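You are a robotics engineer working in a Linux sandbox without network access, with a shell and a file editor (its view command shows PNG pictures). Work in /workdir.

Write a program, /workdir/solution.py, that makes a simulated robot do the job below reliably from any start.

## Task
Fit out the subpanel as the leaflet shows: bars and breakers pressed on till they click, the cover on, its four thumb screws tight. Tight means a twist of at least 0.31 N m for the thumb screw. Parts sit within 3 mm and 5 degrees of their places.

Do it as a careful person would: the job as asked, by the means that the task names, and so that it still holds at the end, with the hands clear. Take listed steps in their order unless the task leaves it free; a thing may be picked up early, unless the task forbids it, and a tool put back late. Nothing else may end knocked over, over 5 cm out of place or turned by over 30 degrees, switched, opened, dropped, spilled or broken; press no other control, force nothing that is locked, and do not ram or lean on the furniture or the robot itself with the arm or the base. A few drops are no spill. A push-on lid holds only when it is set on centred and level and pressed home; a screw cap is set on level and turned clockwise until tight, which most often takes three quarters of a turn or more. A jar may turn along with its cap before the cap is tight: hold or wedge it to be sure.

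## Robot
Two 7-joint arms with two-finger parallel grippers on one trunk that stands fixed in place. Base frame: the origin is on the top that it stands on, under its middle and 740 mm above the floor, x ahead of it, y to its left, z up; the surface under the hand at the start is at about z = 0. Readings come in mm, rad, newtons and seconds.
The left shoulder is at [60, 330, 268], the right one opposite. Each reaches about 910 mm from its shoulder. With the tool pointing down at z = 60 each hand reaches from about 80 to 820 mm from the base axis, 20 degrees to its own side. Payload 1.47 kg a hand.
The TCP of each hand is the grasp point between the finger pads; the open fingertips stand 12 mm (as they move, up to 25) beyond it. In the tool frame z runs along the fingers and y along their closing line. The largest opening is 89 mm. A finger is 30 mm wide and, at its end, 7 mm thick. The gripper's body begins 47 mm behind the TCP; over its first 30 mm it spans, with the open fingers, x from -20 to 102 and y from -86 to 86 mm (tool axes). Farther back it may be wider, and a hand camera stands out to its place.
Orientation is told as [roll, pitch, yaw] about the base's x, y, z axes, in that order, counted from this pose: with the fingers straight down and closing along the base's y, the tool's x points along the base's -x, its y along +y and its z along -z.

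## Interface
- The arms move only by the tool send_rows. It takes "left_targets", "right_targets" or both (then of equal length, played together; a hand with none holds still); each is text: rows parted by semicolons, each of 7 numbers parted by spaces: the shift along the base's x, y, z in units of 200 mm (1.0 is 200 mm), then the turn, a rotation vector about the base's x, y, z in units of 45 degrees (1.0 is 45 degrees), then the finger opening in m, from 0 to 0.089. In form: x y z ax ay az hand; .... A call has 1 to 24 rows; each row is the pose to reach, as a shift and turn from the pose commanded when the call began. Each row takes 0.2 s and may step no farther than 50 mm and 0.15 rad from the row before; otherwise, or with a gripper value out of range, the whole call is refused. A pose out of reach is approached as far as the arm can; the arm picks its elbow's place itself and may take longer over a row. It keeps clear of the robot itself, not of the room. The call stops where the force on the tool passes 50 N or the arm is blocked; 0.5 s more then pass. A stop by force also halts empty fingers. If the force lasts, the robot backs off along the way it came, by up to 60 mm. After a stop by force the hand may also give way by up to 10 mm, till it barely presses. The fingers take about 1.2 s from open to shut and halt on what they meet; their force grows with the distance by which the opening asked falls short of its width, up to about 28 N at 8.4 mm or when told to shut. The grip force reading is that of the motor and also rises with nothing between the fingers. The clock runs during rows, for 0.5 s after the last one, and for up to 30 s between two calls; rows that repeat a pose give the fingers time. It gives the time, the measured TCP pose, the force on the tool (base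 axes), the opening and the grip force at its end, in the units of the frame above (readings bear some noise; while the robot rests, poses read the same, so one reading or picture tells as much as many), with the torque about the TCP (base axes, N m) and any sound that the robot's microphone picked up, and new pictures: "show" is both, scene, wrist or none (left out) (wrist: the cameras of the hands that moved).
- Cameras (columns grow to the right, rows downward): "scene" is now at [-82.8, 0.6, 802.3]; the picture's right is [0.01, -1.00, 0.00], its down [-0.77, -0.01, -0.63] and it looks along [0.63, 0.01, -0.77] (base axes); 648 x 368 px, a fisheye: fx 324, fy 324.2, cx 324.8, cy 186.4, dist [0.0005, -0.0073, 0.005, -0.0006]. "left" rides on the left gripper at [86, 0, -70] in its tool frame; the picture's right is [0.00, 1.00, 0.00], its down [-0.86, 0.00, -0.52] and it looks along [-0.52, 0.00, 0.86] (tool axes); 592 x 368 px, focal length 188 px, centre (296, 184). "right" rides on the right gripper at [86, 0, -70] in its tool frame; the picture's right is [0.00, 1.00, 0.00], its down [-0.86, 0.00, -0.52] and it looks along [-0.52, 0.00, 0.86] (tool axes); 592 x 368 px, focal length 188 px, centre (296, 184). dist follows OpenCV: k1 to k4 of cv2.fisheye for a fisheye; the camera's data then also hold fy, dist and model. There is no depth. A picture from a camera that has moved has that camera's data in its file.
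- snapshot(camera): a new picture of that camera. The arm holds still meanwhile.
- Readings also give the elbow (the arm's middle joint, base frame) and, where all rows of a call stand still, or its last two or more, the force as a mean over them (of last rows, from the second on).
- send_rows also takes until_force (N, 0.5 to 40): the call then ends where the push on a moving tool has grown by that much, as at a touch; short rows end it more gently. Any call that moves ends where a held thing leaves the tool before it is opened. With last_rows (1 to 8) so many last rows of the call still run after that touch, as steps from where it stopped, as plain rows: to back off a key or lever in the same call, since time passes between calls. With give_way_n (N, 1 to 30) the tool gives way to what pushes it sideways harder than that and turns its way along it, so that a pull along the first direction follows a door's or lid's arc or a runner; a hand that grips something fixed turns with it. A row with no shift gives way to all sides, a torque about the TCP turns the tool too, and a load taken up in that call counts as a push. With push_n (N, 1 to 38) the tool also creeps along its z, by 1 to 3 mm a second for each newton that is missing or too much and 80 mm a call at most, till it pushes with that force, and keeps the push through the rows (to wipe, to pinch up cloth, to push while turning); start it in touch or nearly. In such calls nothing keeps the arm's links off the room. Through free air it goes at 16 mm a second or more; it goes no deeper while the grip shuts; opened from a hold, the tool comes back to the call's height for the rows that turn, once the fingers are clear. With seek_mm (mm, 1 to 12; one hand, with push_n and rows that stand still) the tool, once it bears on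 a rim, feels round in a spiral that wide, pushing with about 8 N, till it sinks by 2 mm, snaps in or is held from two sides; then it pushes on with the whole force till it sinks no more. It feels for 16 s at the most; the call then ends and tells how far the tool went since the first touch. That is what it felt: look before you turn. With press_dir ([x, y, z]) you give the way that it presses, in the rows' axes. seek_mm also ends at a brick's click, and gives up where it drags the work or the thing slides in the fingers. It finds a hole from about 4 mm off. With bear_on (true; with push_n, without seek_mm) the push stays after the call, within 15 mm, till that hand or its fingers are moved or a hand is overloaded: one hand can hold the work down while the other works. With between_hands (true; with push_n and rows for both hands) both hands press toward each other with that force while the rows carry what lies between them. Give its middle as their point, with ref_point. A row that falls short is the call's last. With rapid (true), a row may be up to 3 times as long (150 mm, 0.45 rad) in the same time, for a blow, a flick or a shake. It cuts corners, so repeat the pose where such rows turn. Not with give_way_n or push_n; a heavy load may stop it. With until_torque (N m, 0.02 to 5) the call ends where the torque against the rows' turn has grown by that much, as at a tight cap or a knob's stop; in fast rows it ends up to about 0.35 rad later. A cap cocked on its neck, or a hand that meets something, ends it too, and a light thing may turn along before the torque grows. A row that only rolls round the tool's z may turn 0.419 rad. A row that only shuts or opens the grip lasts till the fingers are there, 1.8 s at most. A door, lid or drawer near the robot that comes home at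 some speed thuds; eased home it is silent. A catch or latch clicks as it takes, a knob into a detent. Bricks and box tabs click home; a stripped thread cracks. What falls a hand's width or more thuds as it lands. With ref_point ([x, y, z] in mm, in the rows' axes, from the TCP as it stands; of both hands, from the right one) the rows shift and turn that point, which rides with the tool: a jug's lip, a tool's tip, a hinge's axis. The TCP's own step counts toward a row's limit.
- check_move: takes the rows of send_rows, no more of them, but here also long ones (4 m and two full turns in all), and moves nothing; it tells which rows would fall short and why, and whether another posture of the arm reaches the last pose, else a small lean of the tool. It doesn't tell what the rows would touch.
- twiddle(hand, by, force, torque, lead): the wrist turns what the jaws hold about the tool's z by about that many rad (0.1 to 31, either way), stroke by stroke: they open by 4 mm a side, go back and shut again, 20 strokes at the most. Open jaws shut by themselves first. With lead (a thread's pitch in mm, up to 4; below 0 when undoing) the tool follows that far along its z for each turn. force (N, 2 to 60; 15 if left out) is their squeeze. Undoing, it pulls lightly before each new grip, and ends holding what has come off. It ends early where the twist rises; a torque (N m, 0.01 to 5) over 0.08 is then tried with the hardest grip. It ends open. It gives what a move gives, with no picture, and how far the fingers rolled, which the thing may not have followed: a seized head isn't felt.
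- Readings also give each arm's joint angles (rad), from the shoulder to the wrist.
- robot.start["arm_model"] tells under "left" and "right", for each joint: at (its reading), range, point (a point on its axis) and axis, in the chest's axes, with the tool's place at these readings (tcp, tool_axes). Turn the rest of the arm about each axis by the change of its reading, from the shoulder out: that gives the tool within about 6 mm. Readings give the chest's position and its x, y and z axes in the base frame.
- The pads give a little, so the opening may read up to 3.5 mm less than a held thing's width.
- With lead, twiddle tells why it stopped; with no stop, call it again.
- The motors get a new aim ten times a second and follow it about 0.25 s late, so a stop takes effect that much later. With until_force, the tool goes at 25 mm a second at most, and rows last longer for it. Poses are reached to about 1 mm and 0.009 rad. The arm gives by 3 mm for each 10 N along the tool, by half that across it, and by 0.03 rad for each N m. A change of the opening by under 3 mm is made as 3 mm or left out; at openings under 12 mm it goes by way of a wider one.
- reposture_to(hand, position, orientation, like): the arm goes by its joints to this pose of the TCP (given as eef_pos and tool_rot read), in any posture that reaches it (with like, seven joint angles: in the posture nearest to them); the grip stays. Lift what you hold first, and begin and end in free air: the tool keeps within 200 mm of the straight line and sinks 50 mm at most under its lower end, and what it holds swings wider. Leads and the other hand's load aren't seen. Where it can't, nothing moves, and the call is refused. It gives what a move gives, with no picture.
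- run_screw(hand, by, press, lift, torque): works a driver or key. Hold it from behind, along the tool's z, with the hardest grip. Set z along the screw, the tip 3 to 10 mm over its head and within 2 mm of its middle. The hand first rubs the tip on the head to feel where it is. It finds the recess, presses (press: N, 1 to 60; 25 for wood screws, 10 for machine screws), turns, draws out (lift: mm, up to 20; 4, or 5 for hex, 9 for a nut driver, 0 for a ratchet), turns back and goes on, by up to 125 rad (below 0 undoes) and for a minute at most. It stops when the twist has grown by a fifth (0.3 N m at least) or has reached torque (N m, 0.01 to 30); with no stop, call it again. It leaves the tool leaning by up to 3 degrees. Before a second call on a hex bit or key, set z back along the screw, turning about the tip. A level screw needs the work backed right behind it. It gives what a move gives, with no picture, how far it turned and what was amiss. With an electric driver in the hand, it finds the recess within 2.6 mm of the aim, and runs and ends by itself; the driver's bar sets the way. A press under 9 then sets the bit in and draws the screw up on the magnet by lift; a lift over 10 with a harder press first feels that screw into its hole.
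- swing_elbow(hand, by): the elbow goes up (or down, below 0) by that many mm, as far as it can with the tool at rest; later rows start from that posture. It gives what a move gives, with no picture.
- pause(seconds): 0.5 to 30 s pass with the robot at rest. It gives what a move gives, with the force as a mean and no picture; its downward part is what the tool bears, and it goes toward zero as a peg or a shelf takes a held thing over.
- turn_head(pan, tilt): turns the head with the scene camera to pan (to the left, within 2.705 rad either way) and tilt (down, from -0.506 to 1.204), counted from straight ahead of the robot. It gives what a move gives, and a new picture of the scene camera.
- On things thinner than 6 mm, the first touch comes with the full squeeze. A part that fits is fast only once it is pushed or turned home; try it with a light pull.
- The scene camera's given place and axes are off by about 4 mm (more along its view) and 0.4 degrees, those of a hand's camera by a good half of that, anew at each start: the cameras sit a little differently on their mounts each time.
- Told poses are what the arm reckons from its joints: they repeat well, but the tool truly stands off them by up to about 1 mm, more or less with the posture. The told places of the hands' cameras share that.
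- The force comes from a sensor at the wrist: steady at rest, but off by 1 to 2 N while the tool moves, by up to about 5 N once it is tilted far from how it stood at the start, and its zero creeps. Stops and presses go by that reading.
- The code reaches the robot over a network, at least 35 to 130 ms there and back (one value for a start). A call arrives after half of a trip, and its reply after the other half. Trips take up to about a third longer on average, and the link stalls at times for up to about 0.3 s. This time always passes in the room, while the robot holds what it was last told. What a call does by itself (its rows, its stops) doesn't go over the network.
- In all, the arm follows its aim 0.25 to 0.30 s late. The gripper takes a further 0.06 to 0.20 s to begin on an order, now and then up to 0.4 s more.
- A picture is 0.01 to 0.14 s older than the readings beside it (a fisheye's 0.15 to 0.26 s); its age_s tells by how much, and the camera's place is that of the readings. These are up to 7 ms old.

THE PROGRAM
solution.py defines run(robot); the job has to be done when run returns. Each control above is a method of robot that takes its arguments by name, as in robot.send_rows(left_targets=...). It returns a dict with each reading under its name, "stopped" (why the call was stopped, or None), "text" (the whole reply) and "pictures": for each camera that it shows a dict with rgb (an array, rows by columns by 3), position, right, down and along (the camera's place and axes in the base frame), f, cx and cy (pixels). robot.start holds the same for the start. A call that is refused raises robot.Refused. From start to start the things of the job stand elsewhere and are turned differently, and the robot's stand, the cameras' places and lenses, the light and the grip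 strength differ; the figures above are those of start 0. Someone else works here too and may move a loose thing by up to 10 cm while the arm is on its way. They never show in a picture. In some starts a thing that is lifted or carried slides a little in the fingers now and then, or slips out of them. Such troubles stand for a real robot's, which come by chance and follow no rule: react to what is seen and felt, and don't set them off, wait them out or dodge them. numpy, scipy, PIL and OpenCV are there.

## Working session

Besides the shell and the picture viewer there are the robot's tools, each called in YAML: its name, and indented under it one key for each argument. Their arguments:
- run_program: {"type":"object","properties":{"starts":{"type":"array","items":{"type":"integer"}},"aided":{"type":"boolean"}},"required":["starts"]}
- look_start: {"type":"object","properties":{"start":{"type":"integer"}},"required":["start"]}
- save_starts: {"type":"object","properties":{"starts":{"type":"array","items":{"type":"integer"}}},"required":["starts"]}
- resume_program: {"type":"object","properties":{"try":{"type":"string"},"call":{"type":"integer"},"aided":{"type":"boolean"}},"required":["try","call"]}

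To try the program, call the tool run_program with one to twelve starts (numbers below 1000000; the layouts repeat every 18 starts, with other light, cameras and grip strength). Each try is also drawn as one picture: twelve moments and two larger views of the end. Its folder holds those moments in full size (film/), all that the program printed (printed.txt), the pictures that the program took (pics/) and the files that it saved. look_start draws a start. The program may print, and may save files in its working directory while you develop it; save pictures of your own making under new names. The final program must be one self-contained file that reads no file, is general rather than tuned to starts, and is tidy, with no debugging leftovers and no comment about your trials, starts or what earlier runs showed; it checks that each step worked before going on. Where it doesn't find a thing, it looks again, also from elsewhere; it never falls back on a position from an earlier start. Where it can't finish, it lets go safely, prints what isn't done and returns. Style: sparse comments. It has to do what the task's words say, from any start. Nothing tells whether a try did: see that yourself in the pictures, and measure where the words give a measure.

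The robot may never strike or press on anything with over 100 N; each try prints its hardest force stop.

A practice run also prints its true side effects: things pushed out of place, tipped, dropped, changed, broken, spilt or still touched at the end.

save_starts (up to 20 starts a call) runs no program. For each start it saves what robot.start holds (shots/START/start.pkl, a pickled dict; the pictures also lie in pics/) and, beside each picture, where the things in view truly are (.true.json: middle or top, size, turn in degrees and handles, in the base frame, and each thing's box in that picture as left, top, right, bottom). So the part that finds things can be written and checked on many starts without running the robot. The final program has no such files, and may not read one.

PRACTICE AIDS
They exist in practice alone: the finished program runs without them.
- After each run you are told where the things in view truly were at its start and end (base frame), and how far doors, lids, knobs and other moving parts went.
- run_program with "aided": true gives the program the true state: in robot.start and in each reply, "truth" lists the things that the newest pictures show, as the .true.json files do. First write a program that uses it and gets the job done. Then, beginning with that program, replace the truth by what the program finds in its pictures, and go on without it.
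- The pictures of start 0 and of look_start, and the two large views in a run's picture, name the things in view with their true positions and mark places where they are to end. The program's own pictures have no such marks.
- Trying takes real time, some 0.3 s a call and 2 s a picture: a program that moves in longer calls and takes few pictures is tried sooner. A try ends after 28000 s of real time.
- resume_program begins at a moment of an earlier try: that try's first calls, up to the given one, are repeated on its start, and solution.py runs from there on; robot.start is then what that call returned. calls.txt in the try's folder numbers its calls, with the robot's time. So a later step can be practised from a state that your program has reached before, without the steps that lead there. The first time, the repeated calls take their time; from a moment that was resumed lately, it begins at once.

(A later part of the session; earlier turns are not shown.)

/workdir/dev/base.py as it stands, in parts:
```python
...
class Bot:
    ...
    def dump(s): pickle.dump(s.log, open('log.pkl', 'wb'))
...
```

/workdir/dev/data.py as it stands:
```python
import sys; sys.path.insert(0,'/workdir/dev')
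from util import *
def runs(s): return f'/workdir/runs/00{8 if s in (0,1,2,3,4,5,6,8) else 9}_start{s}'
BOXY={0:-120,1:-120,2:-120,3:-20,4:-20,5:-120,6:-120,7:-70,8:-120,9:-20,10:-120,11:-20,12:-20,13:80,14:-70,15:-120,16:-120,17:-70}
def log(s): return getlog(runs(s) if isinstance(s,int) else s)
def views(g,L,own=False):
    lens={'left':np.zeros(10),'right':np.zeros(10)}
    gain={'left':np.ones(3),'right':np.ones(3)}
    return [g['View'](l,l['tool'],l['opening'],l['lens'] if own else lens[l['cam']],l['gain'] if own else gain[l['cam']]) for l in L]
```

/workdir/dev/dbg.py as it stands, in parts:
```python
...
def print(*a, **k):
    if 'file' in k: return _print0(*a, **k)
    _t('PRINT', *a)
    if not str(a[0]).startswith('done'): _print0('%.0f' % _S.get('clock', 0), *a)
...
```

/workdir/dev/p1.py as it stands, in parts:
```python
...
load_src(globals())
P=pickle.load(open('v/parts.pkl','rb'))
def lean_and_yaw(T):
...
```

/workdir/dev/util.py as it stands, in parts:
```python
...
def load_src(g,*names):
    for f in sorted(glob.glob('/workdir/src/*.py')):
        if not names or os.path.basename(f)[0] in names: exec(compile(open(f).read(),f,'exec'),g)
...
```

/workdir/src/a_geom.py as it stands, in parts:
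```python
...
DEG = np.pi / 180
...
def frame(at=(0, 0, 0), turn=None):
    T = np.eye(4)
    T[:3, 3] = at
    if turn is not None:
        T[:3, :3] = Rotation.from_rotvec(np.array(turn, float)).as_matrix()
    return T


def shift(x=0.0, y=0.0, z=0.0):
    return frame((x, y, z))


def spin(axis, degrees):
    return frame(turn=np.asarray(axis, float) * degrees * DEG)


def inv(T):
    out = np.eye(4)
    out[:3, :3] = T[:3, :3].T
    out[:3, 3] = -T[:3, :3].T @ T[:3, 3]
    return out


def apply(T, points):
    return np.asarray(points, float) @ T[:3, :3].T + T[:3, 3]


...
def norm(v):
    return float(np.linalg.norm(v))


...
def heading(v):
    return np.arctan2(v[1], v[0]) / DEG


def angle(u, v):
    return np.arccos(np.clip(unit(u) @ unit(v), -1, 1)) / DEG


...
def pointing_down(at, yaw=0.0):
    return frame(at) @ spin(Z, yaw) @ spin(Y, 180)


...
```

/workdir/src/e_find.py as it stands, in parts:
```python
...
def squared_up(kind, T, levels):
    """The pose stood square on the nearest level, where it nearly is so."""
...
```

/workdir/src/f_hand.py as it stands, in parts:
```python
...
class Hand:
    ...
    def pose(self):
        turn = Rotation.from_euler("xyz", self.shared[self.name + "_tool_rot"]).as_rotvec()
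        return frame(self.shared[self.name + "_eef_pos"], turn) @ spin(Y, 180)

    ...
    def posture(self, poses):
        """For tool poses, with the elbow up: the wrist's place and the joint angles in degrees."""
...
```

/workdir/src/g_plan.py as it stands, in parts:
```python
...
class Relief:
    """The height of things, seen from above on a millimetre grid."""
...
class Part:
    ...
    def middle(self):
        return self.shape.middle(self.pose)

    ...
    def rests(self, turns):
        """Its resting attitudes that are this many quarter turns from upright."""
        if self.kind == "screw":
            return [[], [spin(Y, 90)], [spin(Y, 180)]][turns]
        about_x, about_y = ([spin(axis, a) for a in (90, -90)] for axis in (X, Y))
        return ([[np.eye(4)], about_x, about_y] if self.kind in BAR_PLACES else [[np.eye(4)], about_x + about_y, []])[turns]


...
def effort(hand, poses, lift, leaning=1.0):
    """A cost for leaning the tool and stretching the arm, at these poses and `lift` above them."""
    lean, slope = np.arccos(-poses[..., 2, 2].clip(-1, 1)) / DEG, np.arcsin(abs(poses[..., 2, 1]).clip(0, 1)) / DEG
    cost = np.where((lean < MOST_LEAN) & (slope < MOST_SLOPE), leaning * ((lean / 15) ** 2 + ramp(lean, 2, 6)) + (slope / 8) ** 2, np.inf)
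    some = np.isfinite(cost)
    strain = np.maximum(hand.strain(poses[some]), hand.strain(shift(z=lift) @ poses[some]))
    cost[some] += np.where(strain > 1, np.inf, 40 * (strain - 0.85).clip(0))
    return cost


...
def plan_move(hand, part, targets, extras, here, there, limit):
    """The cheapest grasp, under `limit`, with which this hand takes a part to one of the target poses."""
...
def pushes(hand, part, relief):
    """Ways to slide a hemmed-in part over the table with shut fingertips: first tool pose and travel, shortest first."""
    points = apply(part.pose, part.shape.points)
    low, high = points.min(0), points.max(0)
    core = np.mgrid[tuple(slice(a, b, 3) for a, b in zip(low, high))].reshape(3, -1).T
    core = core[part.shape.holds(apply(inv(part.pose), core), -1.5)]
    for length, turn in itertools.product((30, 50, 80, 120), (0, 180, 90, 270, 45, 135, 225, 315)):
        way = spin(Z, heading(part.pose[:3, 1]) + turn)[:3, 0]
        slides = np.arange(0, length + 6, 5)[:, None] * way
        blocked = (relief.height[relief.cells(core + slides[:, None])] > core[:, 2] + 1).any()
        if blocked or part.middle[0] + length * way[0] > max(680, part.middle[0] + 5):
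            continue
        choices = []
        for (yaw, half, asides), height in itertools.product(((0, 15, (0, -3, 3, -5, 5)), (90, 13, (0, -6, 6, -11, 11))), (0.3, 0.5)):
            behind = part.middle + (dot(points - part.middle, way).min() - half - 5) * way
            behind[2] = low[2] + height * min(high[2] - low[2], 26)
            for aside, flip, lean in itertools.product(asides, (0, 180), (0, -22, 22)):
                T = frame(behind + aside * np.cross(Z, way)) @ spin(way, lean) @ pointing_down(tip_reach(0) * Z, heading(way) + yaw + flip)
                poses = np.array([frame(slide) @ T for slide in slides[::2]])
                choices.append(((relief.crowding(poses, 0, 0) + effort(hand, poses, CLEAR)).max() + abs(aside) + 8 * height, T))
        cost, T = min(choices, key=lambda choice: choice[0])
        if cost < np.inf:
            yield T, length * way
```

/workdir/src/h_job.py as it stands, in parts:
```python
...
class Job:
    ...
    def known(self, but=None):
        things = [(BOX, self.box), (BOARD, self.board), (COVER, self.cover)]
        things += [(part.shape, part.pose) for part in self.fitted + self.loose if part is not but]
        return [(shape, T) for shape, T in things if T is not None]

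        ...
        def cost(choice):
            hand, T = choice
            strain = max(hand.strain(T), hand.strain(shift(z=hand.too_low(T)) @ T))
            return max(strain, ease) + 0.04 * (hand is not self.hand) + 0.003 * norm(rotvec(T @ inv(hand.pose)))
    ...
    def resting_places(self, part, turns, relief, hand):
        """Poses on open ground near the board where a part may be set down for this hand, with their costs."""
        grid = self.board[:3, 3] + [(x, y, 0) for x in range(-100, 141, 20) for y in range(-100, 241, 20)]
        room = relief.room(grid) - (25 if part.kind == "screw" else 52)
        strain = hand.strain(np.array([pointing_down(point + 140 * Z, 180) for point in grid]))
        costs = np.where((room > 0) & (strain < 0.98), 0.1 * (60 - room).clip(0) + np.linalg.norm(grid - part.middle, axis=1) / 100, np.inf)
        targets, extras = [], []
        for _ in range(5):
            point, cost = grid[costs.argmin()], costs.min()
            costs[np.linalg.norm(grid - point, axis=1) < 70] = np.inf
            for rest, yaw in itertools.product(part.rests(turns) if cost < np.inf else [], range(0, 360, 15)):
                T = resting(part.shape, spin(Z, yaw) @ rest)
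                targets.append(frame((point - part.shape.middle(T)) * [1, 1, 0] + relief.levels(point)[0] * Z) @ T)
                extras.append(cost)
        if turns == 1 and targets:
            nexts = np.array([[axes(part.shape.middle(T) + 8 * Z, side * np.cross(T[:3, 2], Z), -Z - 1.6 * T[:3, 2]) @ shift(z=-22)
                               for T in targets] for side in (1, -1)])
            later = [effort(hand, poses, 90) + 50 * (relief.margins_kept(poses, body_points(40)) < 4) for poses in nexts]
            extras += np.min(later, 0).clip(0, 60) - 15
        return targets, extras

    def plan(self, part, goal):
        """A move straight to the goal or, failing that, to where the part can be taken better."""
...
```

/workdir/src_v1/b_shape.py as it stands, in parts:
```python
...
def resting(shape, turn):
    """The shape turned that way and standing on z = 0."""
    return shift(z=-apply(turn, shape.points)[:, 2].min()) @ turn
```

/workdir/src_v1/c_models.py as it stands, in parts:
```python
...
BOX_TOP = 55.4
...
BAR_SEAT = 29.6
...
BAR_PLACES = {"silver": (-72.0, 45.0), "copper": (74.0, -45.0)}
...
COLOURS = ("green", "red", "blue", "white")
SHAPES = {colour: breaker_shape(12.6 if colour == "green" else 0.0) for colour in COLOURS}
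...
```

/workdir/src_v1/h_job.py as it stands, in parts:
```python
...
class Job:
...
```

View /workdir/v/m.png

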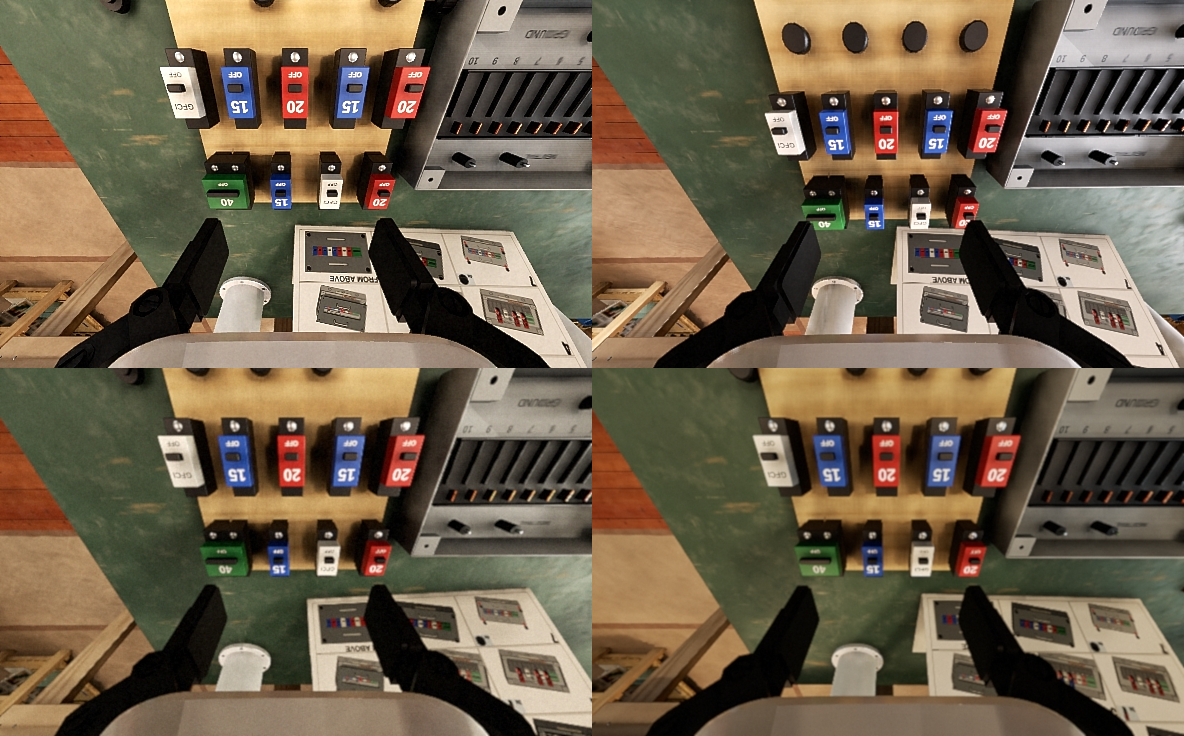

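```bash
cd /workdir && python3 - <<'EOF'
import json,glob
for s in range(18):
    seen={}
    for f in glob.glob(f'shots/{s}/pics/*.true.json'):
        d=json.load(open(f))
        d=d if isinstance(d,list) else d.get('things',d)
        for t in d:
            if 'breaker' in t['name'] or 'cover' in t['name']: continue
            seen[(t['name'][:3],tuple(int(v) for v in t['centre']))]=t
    print(s,' '.join('%s%s y%s t%s'%(k[0],list(k[1]),int(t.get('yaw',0)),t.get('tilt')) for k,t in sorted(seen.items())).replace(', ',','))
EOF
```

```text
0 gro[653,145,24] y90 t0 neu[678,320,23] y43 t27 thu[601,239,21] y90 t0 thu[602,119,21] y90 t0 thu[668,63,14] y-50 t0 thu[687,238,9] y52 t56
1 gro[673,131,24] y63 t0 neu[650,313,24] y-70 t0 thu[595,403,14] y-77 t180 thu[604,296,21] y93 t0 thu[607,236,21] y93 t0 thu[613,116,21] y93 t0
2 gro[695,91,20] y-33 t32 neu[700,361,6] y122 t90 thu[601,307,21] y97 t0 thu[608,247,21] y97 t0 thu[623,128,21] y97 t0 thu[632,29,14] y176 t180
3 gro[673,198,24] y127 t0 neu[676,424,24] y-105 t0 thu[595,447,14] y113 t0 thu[608,330,21] y92 t0 thu[610,270,21] y92 t0 thu[612,210,21] y92 t0
4 gro[655,241,24] y90 t0 neu[654,430,24] y-102 t0 thu[598,159,12] y180 t90 thu[603,275,21] y90 t0 thu[603,395,21] y90 t0 thu[689,313,14] y-11 t0
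5 gro[674,161,24] y-57 t0 neu[655,269,24] y90 t0 thu[600,62,12] y-1 t90 thu[603,115,21] y90 t0 thu[603,235,21] y90 t0 thu[603,391,14] y-54 t180
6 gro[645,179,24] y99 t0 neu[624,305,24] y99 t0 thu[568,323,21] y99 t0 thu[578,263,21] y99 t0 thu[588,204,21] y99 t0 thu[598,145,21] y99 t0
7 gro[634,232,24] y99 t0 neu[636,339,24] y-97 t0 thu[559,376,21] y99 t0 thu[568,317,21] y99 t0 thu[577,258,21] y99 t0 thu[689,119,14] y166 t0
8 gro[618,138,24] y90 t0 neu[617,266,24] y90 t0 thu[565,292,21] y90 t0 thu[566,112,21] y90 t0 thu[566,172,21] y90 t0 thu[566,232,21] y90 t0
9 gro[655,241,24] y90 t0 neu[655,369,24] y90 t0 thu[603,215,21] y90 t0 thu[603,275,21] y90 t0 thu[603,395,21] y90 t0 thu[674,495,14] y-76 t180
10 gro[688,118,6] y-92 t0 neu[655,269,24] y90 t0 thu[601,374,14] y-165 t180 thu[603,175,21] y90 t0 thu[603,235,21] y90 t0 thu[603,295,21] y90 t0
11 gro[655,241,24] y90 t0 neu[655,369,24] y90 t0 thu[587,446,9] y108 t56 thu[603,396,21] y-20 t0 thu[617,143,14] y165 t180 thu[690,418,14] y-5 t0
12 gro[650,161,22] y81 t20 neu[658,388,24] y86 t0 thu[567,502,12] y138 t90 thu[594,206,21] y90 t0 thu[594,266,21] y90 t0 thu[594,326,21] y90 t0
13 gro[665,319,24] y99 t0 neu[622,491,24] y-97 t0 thu[572,523,21] y100 t0 thu[582,464,21] y100 t0 thu[593,405,21] y100 t0 thu[603,346,21] y100 t0
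14 gro[642,265,24] y-82 t0 neu[709,373,6] y-95 t90 thu[599,396,14] y-161 t0 thu[603,165,21] y90 t0 thu[603,225,21] y90 t0 thu[603,285,21] y90 t0
15 gro[654,78,24] y52 t0 neu[650,330,21] y-91 t19 thu[452,345,14] y0 t0 thu[588,223,21] y89 t0 thu[590,283,21] y89 t0 thu[592,375,12] y-2 t90
16 gro[652,60,23] y-95 t22 neu[704,185,6] y93 t90 thu[615,104,21] y87 t0 thu[618,164,21] y87 t0 thu[621,224,21] y87 t0 thu[624,372,12] y-15 t90
17 gro[649,185,24] y88 t0 neu[684,349,20] y55 t27 thu[597,160,21] y88 t0 thu[598,220,21] y88 t0 thu[600,280,21] y88 t0 thu[613,441,14] y-101 t180
```

```bash
cd /workdir && cat > dev/p4.py <<'EOF'
import sys,json; sys.path.insert(0,'/workdir/dev')
from data import *
load_src(globals())
P=pickle.load(open('v/parts.pkl','rb')); Q={}
for s in range(18):
    seen={}
    for f in glob.glob(f'shots/{s}/pics/*.true.json'):
        d=json.load(open(f)); d=d if isinstance(d,list) else d.get('things',d)
        for t in d:
            if 'cover' not in t['name']: seen[(t['name'][:3],tuple(int(v) for v in t['centre']))]=t
    if s not in P:
        print('no',s,[(k,t['yaw']) for k,t in seen.items() if k[0] in('plu','dou')]); 
        box=shift(498,BOXY[s],0); a=[t for k,t in seen.items() if k[0]=='dou'][0]
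        b0,board0,parts0=P[8]; g0=[T for k,T in parts0 if k=='green'][0]
        M=frame(np.array(a['centre'])*[1,1,0])@spin(Z,-3)@inv(frame(g0[:3,3]*[1,1,0]))
        P[s]=(box,M@board0,[(k,M@T) for k,T in parts0 if k in COLOURS])
    box,board,parts=P[s]; out=[(k,T) for k,T in parts if k in COLOURS]
    for (n,c),t in seen.items():
        kind={'gro':'copper','neu':'silver','thu':'screw'}.get(n)
        if not kind: continue
        sh=SHAPES[kind]; m=[T for k,T in parts if k==kind and norm(sh.middle(T)-c)<6 and abs(angle(T[:3,2],Z)-t['tilt'])<12]
        if m: out.append((kind,m[0])); continue
        if kind=='screw': R=spin(Z,t['yaw'])@spin(Y,t['tilt']) if t['tilt']==90 else spin(Z,t['yaw'])@spin(Y,t['tilt'])
        else: R=spin(Z,t['yaw']-90)@(spin(Y,90) if t['tilt']==90 else spin(X,t['tilt']))
        out.append((kind,frame(np.array(c)-sh.middle(R))@R)); print(s,'made',kind,c,t['yaw'],t['tilt'],t['size'])
    Q[s]=(box,board,out)
pickle.dump(Q,open('v/parts_true.pkl','wb'))
EOF
python3 dev/p4.py | cut -c1-200; sed -i 's#v/parts.pkl#v/parts_true.pkl#' dev/p1.py
```

```text
1 made copper (673, 131, 24) 63.0 0 [92.0, 12.0, 12.0]
2 made screw (601, 307, 21) 97.0 0 [25.0, 25.0, 28.0]
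5 made screw (600, 62, 12) -1.0 90 [25.0, 25.0, 28.0]
6 made screw (598, 145, 21) 99.0 0 [25.0, 25.0, 28.0]
7 made screw (689, 119, 14) 166.0 0 [25.0, 25.0, 28.0]
8 made silver (617, 266, 24) 90.0 0 [92.0, 12.0, 12.0]
10 made screw (601, 374, 14) -165.0 180 [25.0, 25.0, 28.0]
10 made screw (603, 295, 21) 90.0 0 [25.0, 25.0, 28.0]
11 made screw (617, 143, 14) 165.0 180 [25.0, 25.0, 28.0]
12 made copper (650, 161, 22) 81.0 20 [92.0, 12.0, 12.0]
14 made copper (642, 265, 24) -82.0 0 [92.0, 12.0, 12.0]
14 made screw (603, 225, 21) 90.0 0 [25.0, 25.0, 28.0]
no 16 [(('dou', (424, 292, 51)), 87.0), (('plu', (529, 91, 51)), 87.0), (('plu', (540, 306, 51)), 87.0), (('plu', (414, 96, 51)), 87.0), (('plu', (532, 144, 51)), 87.0), (('plu', (418, 159, 51)), 87.0
16 made silver (704, 185, 6) 93.0 90 [92.0, 12.0, 12.0]
16 made copper (652, 60, 23) -95.0 22 [92.0, 12.0, 12.0]
16 made screw (615, 104, 21) 87.0 0 [25.0, 25.0, 28.0]
16 made screw (618, 164, 21) 87.0 0 [25.0, 25.0, 28.0]
16 made screw (621, 224, 21) 87.0 0 [25.0, 25.0, 28.0]
16 made screw (624, 372, 12) -15.0 90 [25.0, 25.0, 28.0]
17 made silver (684, 349, 20) 55.0 27 [92.0, 12.0, 12.0]
```

```bash
cd /workdir && cat > dev/p5.py <<'EOF'
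import sys,time; sys.path.insert(0,'/workdir/dev')
from data import *
load_src(globals())
class Rb: start={}
job=Job(Rb); h=job.left; R=Relief([])
def at(sh,turn,p):
    T=resting(sh,turn); return frame((p-sh.middle(T))*[1,1,0])@T
sh=SHAPES['screw']
print('upside-down -> lying, same spot')
for x in (400,450,500,550,600,650):
    o=[]
    for y in (100,200,300,400,500,600):
        p=np.array([x,y,0.]); part=Part('screw',at(sh,spin(Y,180),p))
        m=plan_move(h,part,np.array([at(sh,spin(Z,a)@spin(Y,90),p) for a in range(0,360,15)]),0,R,R,np.inf)
        o.append('%3d(%2d>%2d)'%(m.cost,angle((part.pose@m.grasp)[:3,2],-Z),angle((m.target@m.grasp)[:3,2],-Z)) if m else '    --    ')
    print(x,*o)
print('lying -> upright at hole (500,150), by axis heading')
holes=np.array([shift(415,28,51)@spin(Z,a) for a in range(0,360,15)])
for x,y in ((450,300),(500,200),(500,400),(600,200),(600,400),(680,300)):
    o=[]
    for a in range(0,360,30):
        p=np.array([x,y,0.]); part=Part('screw',at(sh,spin(Z,a)@spin(Y,90),p))
        m=plan_move(h,part,holes,0,R,R,np.inf)
        o.append('%3d(%2d)'%(m.cost,angle((part.pose@m.grasp)[:3,2],-Z)) if m else '   --  ')
    print(x,y,*o)
EOF
time python3 dev/p5.py
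```

```text
upside-down -> lying, same spot
400  67(29>61)  65(29>61)  65(29>61)  65(29>61)  65(29>61)  60(29>60)
450  58(29>60)  59(29>60)  64(29>61)  65(29>61)  60(29>60)  61(29>60)
500  60(29>60)  60(29>60)  60(29>60)  61(29>60)  62(29>60)  71(22>67)
550  71(22>67)  61(29>60)  62(29>60)  69(22>67)     --         --    
600     --         --         --         --         --         --    
650     --         --         --         --         --         --    
lying -> upright at hole (500,150), by axis heading
450 300  45(44)  45(44)  43(44)  40(44)  45(44)  88(26)    --    64(39)  44(44)  40(44)  42(44)  44(44)
500 200  53(37)  51(37)  43(44)  40(44)  43(44)  71(33)    --    43(44)  40(44)  38(59)  45(44)  52(37)
500 400  57(29)  58(29)  51(37)  43(44)  41(44)  47(37)  89(26)  63(39)  43(44)  40(44)  40(52)  51(37)
600 200    --      --    54(29)  40(52)  40(52)  63(39)    --    41(44)  37(59)  43(44)  62(22)    --  
600 400    --      --      --    49(37)  40(52)  45(37)  70(33)  58(46)  40(44)  39(59)  54(29)    --  
680 300    --      --      --    71(33)  41(52)  47(37)  87(26)  51(61)  38(59)  62(22)    --      --  
real	0m9.956s
user	0m9.697s
sys	0m0.460s
```

```bash
cd /workdir && python3 - <<'EOF'
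import re
s=open('src/h_job.py').read()
old="""        costs = np.where((room > 0) & (strain < 0.98), 0.1 * (60 - room).clip(0) + np.linalg.norm(grid - part.middle, axis=1) / 100, np.inf)
"""
new="""        stretch = (np.linalg.norm((grid - hand.shoulder)[:, :2], axis=1) - 430).clip(0) / 10 * (turns > 0)
        costs = np.where((room > 0) & (strain < 0.98), 0.1 * (60 - room).clip(0) + np.linalg.norm(grid - part.middle, axis=1) / 100 + stretch, np.inf)
"""
assert old in s
open('src/h_job.py','w').write(s.replace(old,new))
EOF
(python3 dev/p1.py "range(0,9)" > v/p1a.txt 2>&1 &) ; python3 dev/p1.py "range(9,18)" > v/p1b.txt 2>&1; sleep 20; cat v/p1a.txt v/p1b.txt | grep -v "^   [0-9]" | cut -c1-260
```

```text
start 0
   copper t0 | l c37 7/90>7/89 w12+12@(571,-165,29)
   screw t56 | l c55 4/179>60/-105 w25+12@(415,28,51)
start 1
   copper t0 | l c38 7/-117>7/89 w12+12@(571,-165,29)
   screw t180 | l c204 0/149>0/-45 w5+12@(478,421,28) | l c203 0/165>0/-180 w5+12@(478,421,28) | l c203 0/-180>0/-180 w5+12@(478,421,28) | l c203 0/-180>0/-180 w5+12@(478,421,28) | l c203 0/-180>0/-180 w5+12@(478,421,28)
start 2
   silver t89 | l c156 37/-57>52/-120 w12+12@(548,444,45) | l c33 52/-30>37/89 w12+12@(425,-74,29)
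   copper t27 | l c44 15/140>22/89 w12+12@(571,-164,29)
   screw t180 | l c208 0/165>0/165 w5+12@(463,187,45) | l c165 29/-165>61/113 w5+12@(499,260,30) | l c41 59/-75>29/-150 w25+12@(415,28,51)
start 3
start 4
   screw t89 | push [30. -0.  0.] from [566. 168.  35.] yaw 89 | l c209 14/-90>15/-90 w25+6@(471,358,30) | l c68 37/-90>52/-120 w25+12@(413,127,50)
start 5
   copper t0 | l c37 7/122>7/90 w12+12@(572,-164,29)
   screw t89 | l c337 59/89>59/-90 w28+12@(487,245,30) | r c71 22/0>67/150 w25+12@(580,28,50)
   screw t180 | l c204 0/165>0/165 w5+12@(472,425,28) | l c166 29/-165>61/128 w5+12@(465,437,12) | l c69 37/-59>52/-119 w25+12@(414,28,50)
start 6
   copper t0 | l c36 7/99>7/90 w12+12@(571,-164,29)
start 7
start 8
   copper t0 | l c36 7/90>7/90 w12+12@(572,-164,29)
start 9
   screw t180 | l c212 7/-14>7/-165 w5+12@(434,526,28) | l c203 0/-149>0/-180 w5+12@(434,526,28) | l c203 0/-180>0/-180 w5+12@(434,526,28) | l c203 0/-180>0/-180 w5+12@(434,526,28) | l c203 0/-180>0/-180 w5+12@(434,526,28)
start 10
   copper t0 | no room
   screw t180 | l c204 0/-164>0/90 w5+12@(473,424,28) | l c163 29/-75>61/128 w5+12@(466,436,12) | l c69 37/-59>52/-120 w25+12@(414,28,50)
start 11
   screw t180 | l c207 0/180>0/60 w5+12@(472,264,45) | l c164 29/-120>61/113 w5+12@(469,357,30) | l c41 59/-75>29/-149 w25+12@(414,127,51)
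start 12
   screw t89 | l c181 0/-132>0/135 w25+12@(433,525,12) | l c69 37/-45>52/-119 w25+12@(414,127,50)
start 13
start 14
   silver t84 | l c159 24/86>60/-120 w12+12@(617,490,45) | l c32 52/-30>37/90 w12+12@(424,-25,29)
start 15
   copper t0 | l c35 7/-128>7/90 w12+12@(571,-165,29)
   screw t89 | l c180 0/89>0/-59 w25+12@(470,427,12) | l c69 37/-59>52/-119 w25+12@(414,27,50)
start 16
   silver t89 | no room
   screw t89 | l c183 0/165>0/120 w25+12@(462,430,12) | l c69 37/-59>52/-120 w25+12@(415,28,51)
start 17
   screw t180 | l c206 0/165>0/165 w5+12@(450,473,28) | l c166 29/-165>61/128 w5+12@(443,485,12) | l c68 37/-59>52/-120 w25+12@(416,78,51)
```

```bash
cd /workdir
sed -i 's/itertools.product(asides, (0, 180), (0, -22, 22))/itertools.product(asides, (0, 180), (0, -11, 11, -22, 22))/' src/g_plan.py && cat > dev/p6.py <<'EOF'
import sys,time; sys.path.insert(0,'/workdir/dev')
from data import *
load_src(globals())
P=pickle.load(open('v/parts_true.pkl','rb'))
class Rb: start={}
job=Job(Rb); job.box,job.board,parts=P[1]; job.cover=job.box@shift(z=BOX_TOP)
sh=SHAPES['screw']
part=Part('screw',shift(478,421,28.2)@spin(Y,180)); job.loose=[part]
here=Relief(job.known(but=part))
T,E=job.resting_places(part,1,here,job.left)
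T=np.array(T)
for i in range(0,len(T),24):
    m=plan_move(job.left,part,T[i:i+24],E[i:i+24],here,here,np.inf)
    print(sh.middle(T[i]).round(),np.round(E[i:i+24]).astype(int), m and round(m.cost))
EOF
python3 dev/p6.py; python3 dev/p1.py "(10,16)"
```

```text
[478. 421.  13.] [45 45 45 45 45 45 45 45 45 45 45 45 45 45 45 45 45 45 45  7  6 45 45 45] 77
[478. 241.  30.] [47 47 47 47 47 47 47 47 47 47 47 47 47 47 47 47 47  8  8  8 47 47 47 47] 78
[458. 161.  30.] [48 48 48 48 48 48 48 48 48 48 48 48 48 48 48 48 48 48 48 48 48 48 48 48] 118
[418. 381.  13.] [49 49 49 49 49 49 49 49 49 49 49 49 49 49 49 49 49 49 49 49 49 49 49 49] 116
[418. 281.  30.] [51 51 51 51 51 51 51 51 51 51 51 51 51 51 51 51 51 51 51 51 51 51 51 51] 118
start 10
   copper t0 | no room
   screw t180 | l c204 0/-164>0/90 w5+12@(473,424,28) | l c163 29/-75>61/128 w5+12@(466,436,12) | l c69 37/-59>52/-120 w25+12@(414,28,50)
   16s worst 1.5
start 16
   silver t89 | no room
   screw t89 | l c183 0/165>0/120 w25+12@(462,430,12) | l c69 37/-59>52/-120 w25+12@(415,28,51)
   12s worst 1.3
```

```bash
cd /workdir && python3 - <<'EOF'
s=open('src/g_plan.py').read()
old="""            return [[], [spin(Y, 90)], [spin(Y, 180)]][turns]
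"""
new="""            rolls = range(0, 180, 30) if self.turns_needed == 2 else [heading(self.pose[2, :2]) + 180]
            return [[], [spin(Y, 90) @ spin(Z, -roll) for roll in rolls], [spin(Y, 180)]][turns]
"""
assert old in s
open('src/g_plan.py','w').write(s.replace(old,new))
EOF
cat > dev/p7.py <<'EOF'
import sys,time; sys.path.insert(0,'/workdir/dev')
from data import *
load_src(globals())
P=pickle.load(open('v/parts_true.pkl','rb'))
class Rb: start={}
for s,kind in ((10,'copper'),(16,'silver')):
    job=Job(Rb); job.box,job.board,parts=P[s]; job.loose=[Part(k,squared_up(k,T,[0,17.7]) if squared_up(k,T,[0,17.7]) is not None else T) for k,T in parts if not (s==10 and k=='silver')]
    part=[p for p in job.loose if p.kind==kind][0]
    print(s,job.board[:3,3],heading(job.board[:3,0]),apply(inv(job.board),apply(part.pose,part.shape.points)).round(1).tolist())
    goal=job.box@shift(*BAR_PLACES[kind],BAR_SEAT); st=part.pose
    for T,way in itertools.islice(pushes(job.left,part,Relief(job.known(but=part))),12):
        part.pose=frame(way)@st; m=job.plan(part,goal); part.pose=st
        print('  ',way.round(),T[:3,3].round(),angle(T[:3,2],-Z).round(),m and round(m.cost))
EOF
python3 dev/p7.py
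```

```text
10 [513.1  204.15   0.  ] -0.11811580552478149 [[166.7, -132.1, 0.0], [178.5, -132.5, 0.0], [181.3, -40.9, 0.0], [169.5, -40.5, 0.0], [166.7, -132.1, 11.6], [178.5, -132.5, 11.6], [181.3, -40.9, 11.6], [169.5, -40.5, 11.6]]
   [ -1. -30.   0.] [695. 181.  30.] 11.0 None
   [ -2. -50.   0.] [695. 181.  30.] 11.0 None
   [ -3. -80.   0.] [695. 181.  30.] 11.0 None
16 [530.05 198.77   0.  ] -2.8324686856899426 [[173.3, -51.3, 11.8], [173.3, -51.3, 0.0], [164.0, 39.8, 0.0], [164.0, 39.8, 11.8], [184.8, -50.1, 11.8], [184.8, -50.1, 0.0], [175.5, 41.0, 0.0], [175.5, 41.0, 11.8]]
```

```bash
cd /workdir && cat > dev/p8.py <<'EOF'
import sys,time; sys.path.insert(0,'/workdir/dev')
from data import *
load_src(globals())
class Rb: start={}
job=Job(Rb); h=job.left
for p in [(687,117,6),(685,60,6),(695,90,19),(704,185,6),(704,100,6),(700,361,6),(675,497,15),(572,-165,36),(498,-221,60),(632,30,14)]:
    o=[]
    for sw in (-10,0,11,22):
        h.swivel=sw*DEG
        T=pointing_down(np.array(p)+22*Z,180); j=h.posture(T)[1]
        o.append('pan %3d J2 %.1f (touch %.0f) J4 %d'%(j[0],j[1],np.interp(-j[0],[0,10,20,30,40,50],[29,47,52,52,54,58]),j[3]))
    print(p,' | '.join(o))
EOF
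python3 dev/p8.py; cat dev/t8.py | head -60; cat runs/017_start*/printed.txt | cut -c1-200 | head -60
```

```text
(687, 117, 6) pan -12 J2 52.0 (touch 48) J4 73 | pan -18 J2 51.5 (touch 51) J4 73 | pan -26 J2 52.1 (touch 52) J4 73 | pan -33 J2 53.9 (touch 53) J4 73
(685, 60, 6) pan -17 J2 56.5 (touch 51) J4 65 | pan -23 J2 56.1 (touch 52) J4 65 | pan -29 J2 56.6 (touch 52) J4 65 | pan -36 J2 58.3 (touch 53) J4 64
(695, 90, 19) pan -14 J2 54.8 (touch 49) J4 66 | pan -20 J2 54.4 (touch 52) J4 66 | pan -27 J2 54.9 (touch 52) J4 66 | pan -33 J2 56.6 (touch 53) J4 65
(704, 185, 6) pan  -5 J2 51.5 (touch 40) J4 74 | pan -12 J2 51.0 (touch 48) J4 74 | pan -20 J2 51.6 (touch 52) J4 74 | pan -27 J2 53.4 (touch 52) J4 74
(704, 100, 6) pan -13 J2 57.4 (touch 49) J4 63 | pan -19 J2 56.9 (touch 52) J4 63 | pan -26 J2 57.5 (touch 52) J4 63 | pan -32 J2 59.1 (touch 52) J4 63
(700, 361, 6) pan  10 J2 47.4 (touch 29) J4 81 | pan   2 J2 46.9 (touch 29) J4 82 | pan  -5 J2 47.5 (touch 39) J4 81 | pan -13 J2 49.3 (touch 49) J4 81
(675, 497, 15) pan  22 J2 45.8 (touch 29) J4 83 | pan  15 J2 45.3 (touch 29) J4 83 | pan   6 J2 45.9 (touch 29) J4 83 | pan  -1 J2 47.7 (touch 31) J4 82
(572, -165, 36) pan -39 J2 65.1 (touch 54) J4 44 | pan -44 J2 64.7 (touch 56) J4 44 | pan -48 J2 65.2 (touch 57) J4 44 | pan -52 J2 66.5 (touch 58) J4 44
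(498, -221, 60) pan -46 J2 60.0 (touch 57) J4 49 | pan -51 J2 59.6 (touch 58) J4 50 | pan -56 J2 60.1 (touch 58) J4 49 | pan -61 J2 61.4 (touch 58) J4 49
(632, 30, 14) pan -20 J2 47.6 (touch 52) J4 80 | pan -27 J2 47.2 (touch 52) J4 80 | pan -35 J2 47.8 (touch 53) J4 80 | pan -43 J2 49.6 (touch 55) J4 79
import re as _re
def _run0(robot):
    job = Job(robot); L, R = job.left, job.right
    R.unwind(); L.unwind()
    def note(*a): _print0(*a, file=_F)
    def to(h, pan, j2):
        q = np.array([-h.side * pan, j2, 0, max(95 - j2, 40), 0, 180 - j2 - max(95 - j2, 40), 0.]); T = h.tool_at(q)
        h.swing(T); t = h.shared['text']; m = _re.search(r'leant on something, up to (\d+)', t)
        return int(m[1]) if m else 0
    for h, pans in ((L, (50, 40, 30, 20, 10, 0, -10, -20, -30, -40)), (R, (50, 35, 20, 5))):
        (R if h is L else L).park()
        for pan in pans:
            to(h, pan, 5); out = 'free'
            for j2 in range(12, 64, 3):
                f = to(h, pan, j2)
                if f: out = 'J %s F %d' % (h.joints[:3].round(), f); break
            to(h, pan, 5); _print0(h.name, pan, out)
        h.unwind()
left 50 free
left 40 free
left 30 free
left 20 J [-21.  60.   1.] F 13
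left 10 J [-10.  57.  -0.] F 22
left 0 J [ 0. 54. -0.] F 19
left -10 J [10. 54.  1.] F 12
left -20 J [20. 54.  0.] F 13
left -30 J [30. 45.  1.] F 13
left -40 J [39. 30.  1.] F 6
right 50 free
right 35 free
right 20 free
right 5 free
end 277.0 calls 258 pics 0 cpu 1
left 50 free
left 40 free
left 30 free
left 20 free
left 10 free
left 0 free
left -10 free
left -20 free
left -30 free
left -40 free
right 50 free
right 35 J [35. 63.  1.] F 24
right 20 free
right 5 J [ 5. 60. -0.] F 28
end 323.7 calls 287 pics 0 cpu 2
left 50 J [-49.  60.  -3.] F 19
left 40 J [-40.  57.  -1.] F 25
left 30 J [-30.  54.  -1.] F 21
left 20 J [-21.  54.   2.] F 20
left 10 J [-10.  48.  -0.] F 10
left 0 J [-0. 30.  0.] F 7
left -10 J [10. 27.  0.] F 4
left -20 J [20. 12. -0.] F 4
left -30 J [29. 30.  1.] F 5
left -40 J [39. 30.  1.] F 7
right 50 free
right 35 free
right 20 free
right 5 free
end 240.4 calls 211 pics 0 cpu 1
left 50 free
left 40 J [-40.  58.  -1.] F 13
left 30 J [-31.  55.   2.] F 17
left 20 J [-20.  54.  -1.] F 14
left 10 J [-10.  57.  -0.] F 22
left 0 J [-0. 48.  0.] F 13
left -10 J [10. 54.  1.] F 15
left -20 J [20. 54.  1.] F 4
left -30 free
left -40 free
right 50 free
right 35 free
right 20 J [20. 60.  1.] F 12
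right 5 free
end 300.0 calls 265 pics 0 cpu 2
```

```bash
cd /workdir && python3 - <<'EOF'
s=open('src/g_plan.py').read()
old="""    cost[some] += np.where(strain > 1, np.inf, 40 * (strain - 0.85).clip(0))
"""
new="""    cost[some] += np.where(strain > 1.06, np.inf, np.interp(strain, [0.85, 1, 1.002, 1.06], [0, 6, 150, 250]))
"""
assert old in s
s=s.replace(old,new)
old="""            rolls = range(0, 180, 30) if self.turns_needed == 2 else [heading(self.pose[2, :2]) + 180]
            return [[], [spin(Y, 90) @ spin(Z, -roll) for roll in rolls], [spin(Y, 180)]][turns]
"""
assert old in s
open('src/g_plan.py','w').write(s)
s=open('src/h_job.py').read()
s=s.replace("-Z - 1.6 * T[:3, 2])","-Z - 1.2 * T[:3, 2])")
open('src/h_job.py','w').write(s)
EOF
(python3 dev/p1.py "range(0,9)" > v/p1a.txt 2>&1 &) ; python3 dev/p1.py "range(9,18)" > v/p1b.txt 2>&1; sleep 20; cat v/p1a.txt v/p1b.txt | grep -v "^   [0-9]" | cut -c1-260;  grep -h "^   [0-9]" v/p1?.txt | tr '\n' ' '
```

```text
start 0
   copper t0 | l c37 7/90>7/89 w12+12@(571,-165,29)
   screw t56 | l c55 4/179>60/-105 w25+12@(415,28,51)
start 1
   copper t0 | l c38 7/-117>7/89 w12+12@(571,-165,29)
   screw t180 | l c148 29/89>60/-90 w5+12@(478,227,30) | l c68 52/-90>37/74 w25+12@(414,27,51)
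start 2
   silver t89 | l c146 37/122>52/-90 w12+12@(417,387,45) | l c33 52/180>37/89 w12+12@(425,-74,29)
   copper t27 | l c44 15/140>22/89 w12+12@(571,-164,29)
   screw t180 | l c208 0/165>0/165 w5+12@(463,187,45) | l c148 29/120>60/-90 w5+12@(503,233,30) | l c69 37/-90>52/-105 w25+12@(415,28,51)
start 3
start 4
   screw t89 | push [30. -0.  0.] from [566. 168.  35.] yaw 89 | l c200 14/89>15/-75 w25+6@(475,330,30) | l c69 37/105>52/-120 w25+12@(413,127,50)
start 5
   copper t0 | l c37 7/122>7/90 w12+12@(572,-164,29)
   screw t89 | l c337 59/89>59/-90 w28+12@(487,245,30) | r c71 22/0>67/150 w25+12@(580,28,50)
   screw t180 | l c148 29/90>60/-90 w5+12@(472,231,30) | l c68 52/-90>37/75 w25+12@(414,28,50)
start 6
   copper t0 | l c36 7/99>7/90 w12+12@(571,-164,29)
start 7
start 8
   copper t0 | l c36 7/90>7/90 w12+12@(572,-164,29)
start 9
   screw t180 | l c160 29/75>61/-98 w5+12@(474,332,30) | l c69 37/-90>52/-120 w25+12@(416,129,51)
start 10
   copper t0 | push [ -1. -30.   0.] from [695. 181.  30.] yaw 178 | l c253 29/-91>29/-90 w12+12@(570,-165,29)
   screw t180 | l c147 29/-44>60/-90 w5+12@(473,230,30) | l c68 52/-90>37/74 w25+12@(414,28,50)
start 11
   screw t180 | l c167 29/-105>60/-75 w5+6@(476,330,30) | l c69 37/105>52/-119 w25+12@(414,127,51)
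start 12
   screw t89 | l c173 0/-132>0/-75 w25+12@(487,321,30) | l c69 37/105>52/-119 w25+12@(414,127,50)
start 13
start 14
   silver t84 | l c152 24/86>60/-120 w12+12@(617,490,45) | l c32 52/-30>37/90 w12+12@(424,-25,29)
start 15
   copper t0 | l c35 7/-128>7/90 w12+12@(571,-165,29)
   screw t89 | l c172 0/89>0/89 w25+12@(477,220,30) | l c68 52/-90>37/75 w25+12@(414,27,50)
start 16
   silver t89 | no room
   screw t89 | l c174 0/165>0/-90 w25+12@(470,224,30) | l c68 52/-90>37/74 w25+12@(415,28,51)
start 17
   screw t180 | l c150 29/90>60/-90 w5+12@(470,279,30) | l c69 37/-90>52/-120 w25+12@(416,78,51)
   9s worst 1.4    12s worst 2.4    16s worst 2.7    9s worst 1.0    16s worst 1.4    14s worst 2.3    10s worst 1.3    10s worst 1.2    10s worst 1.3    12s worst 2.0    14s worst 2.0    12s worst 2.5    10s worst 1.0    11s worst 0.9    10s worst 1.1    11s worst 1.2    14s worst 1.3    12s worst 2.1 
```

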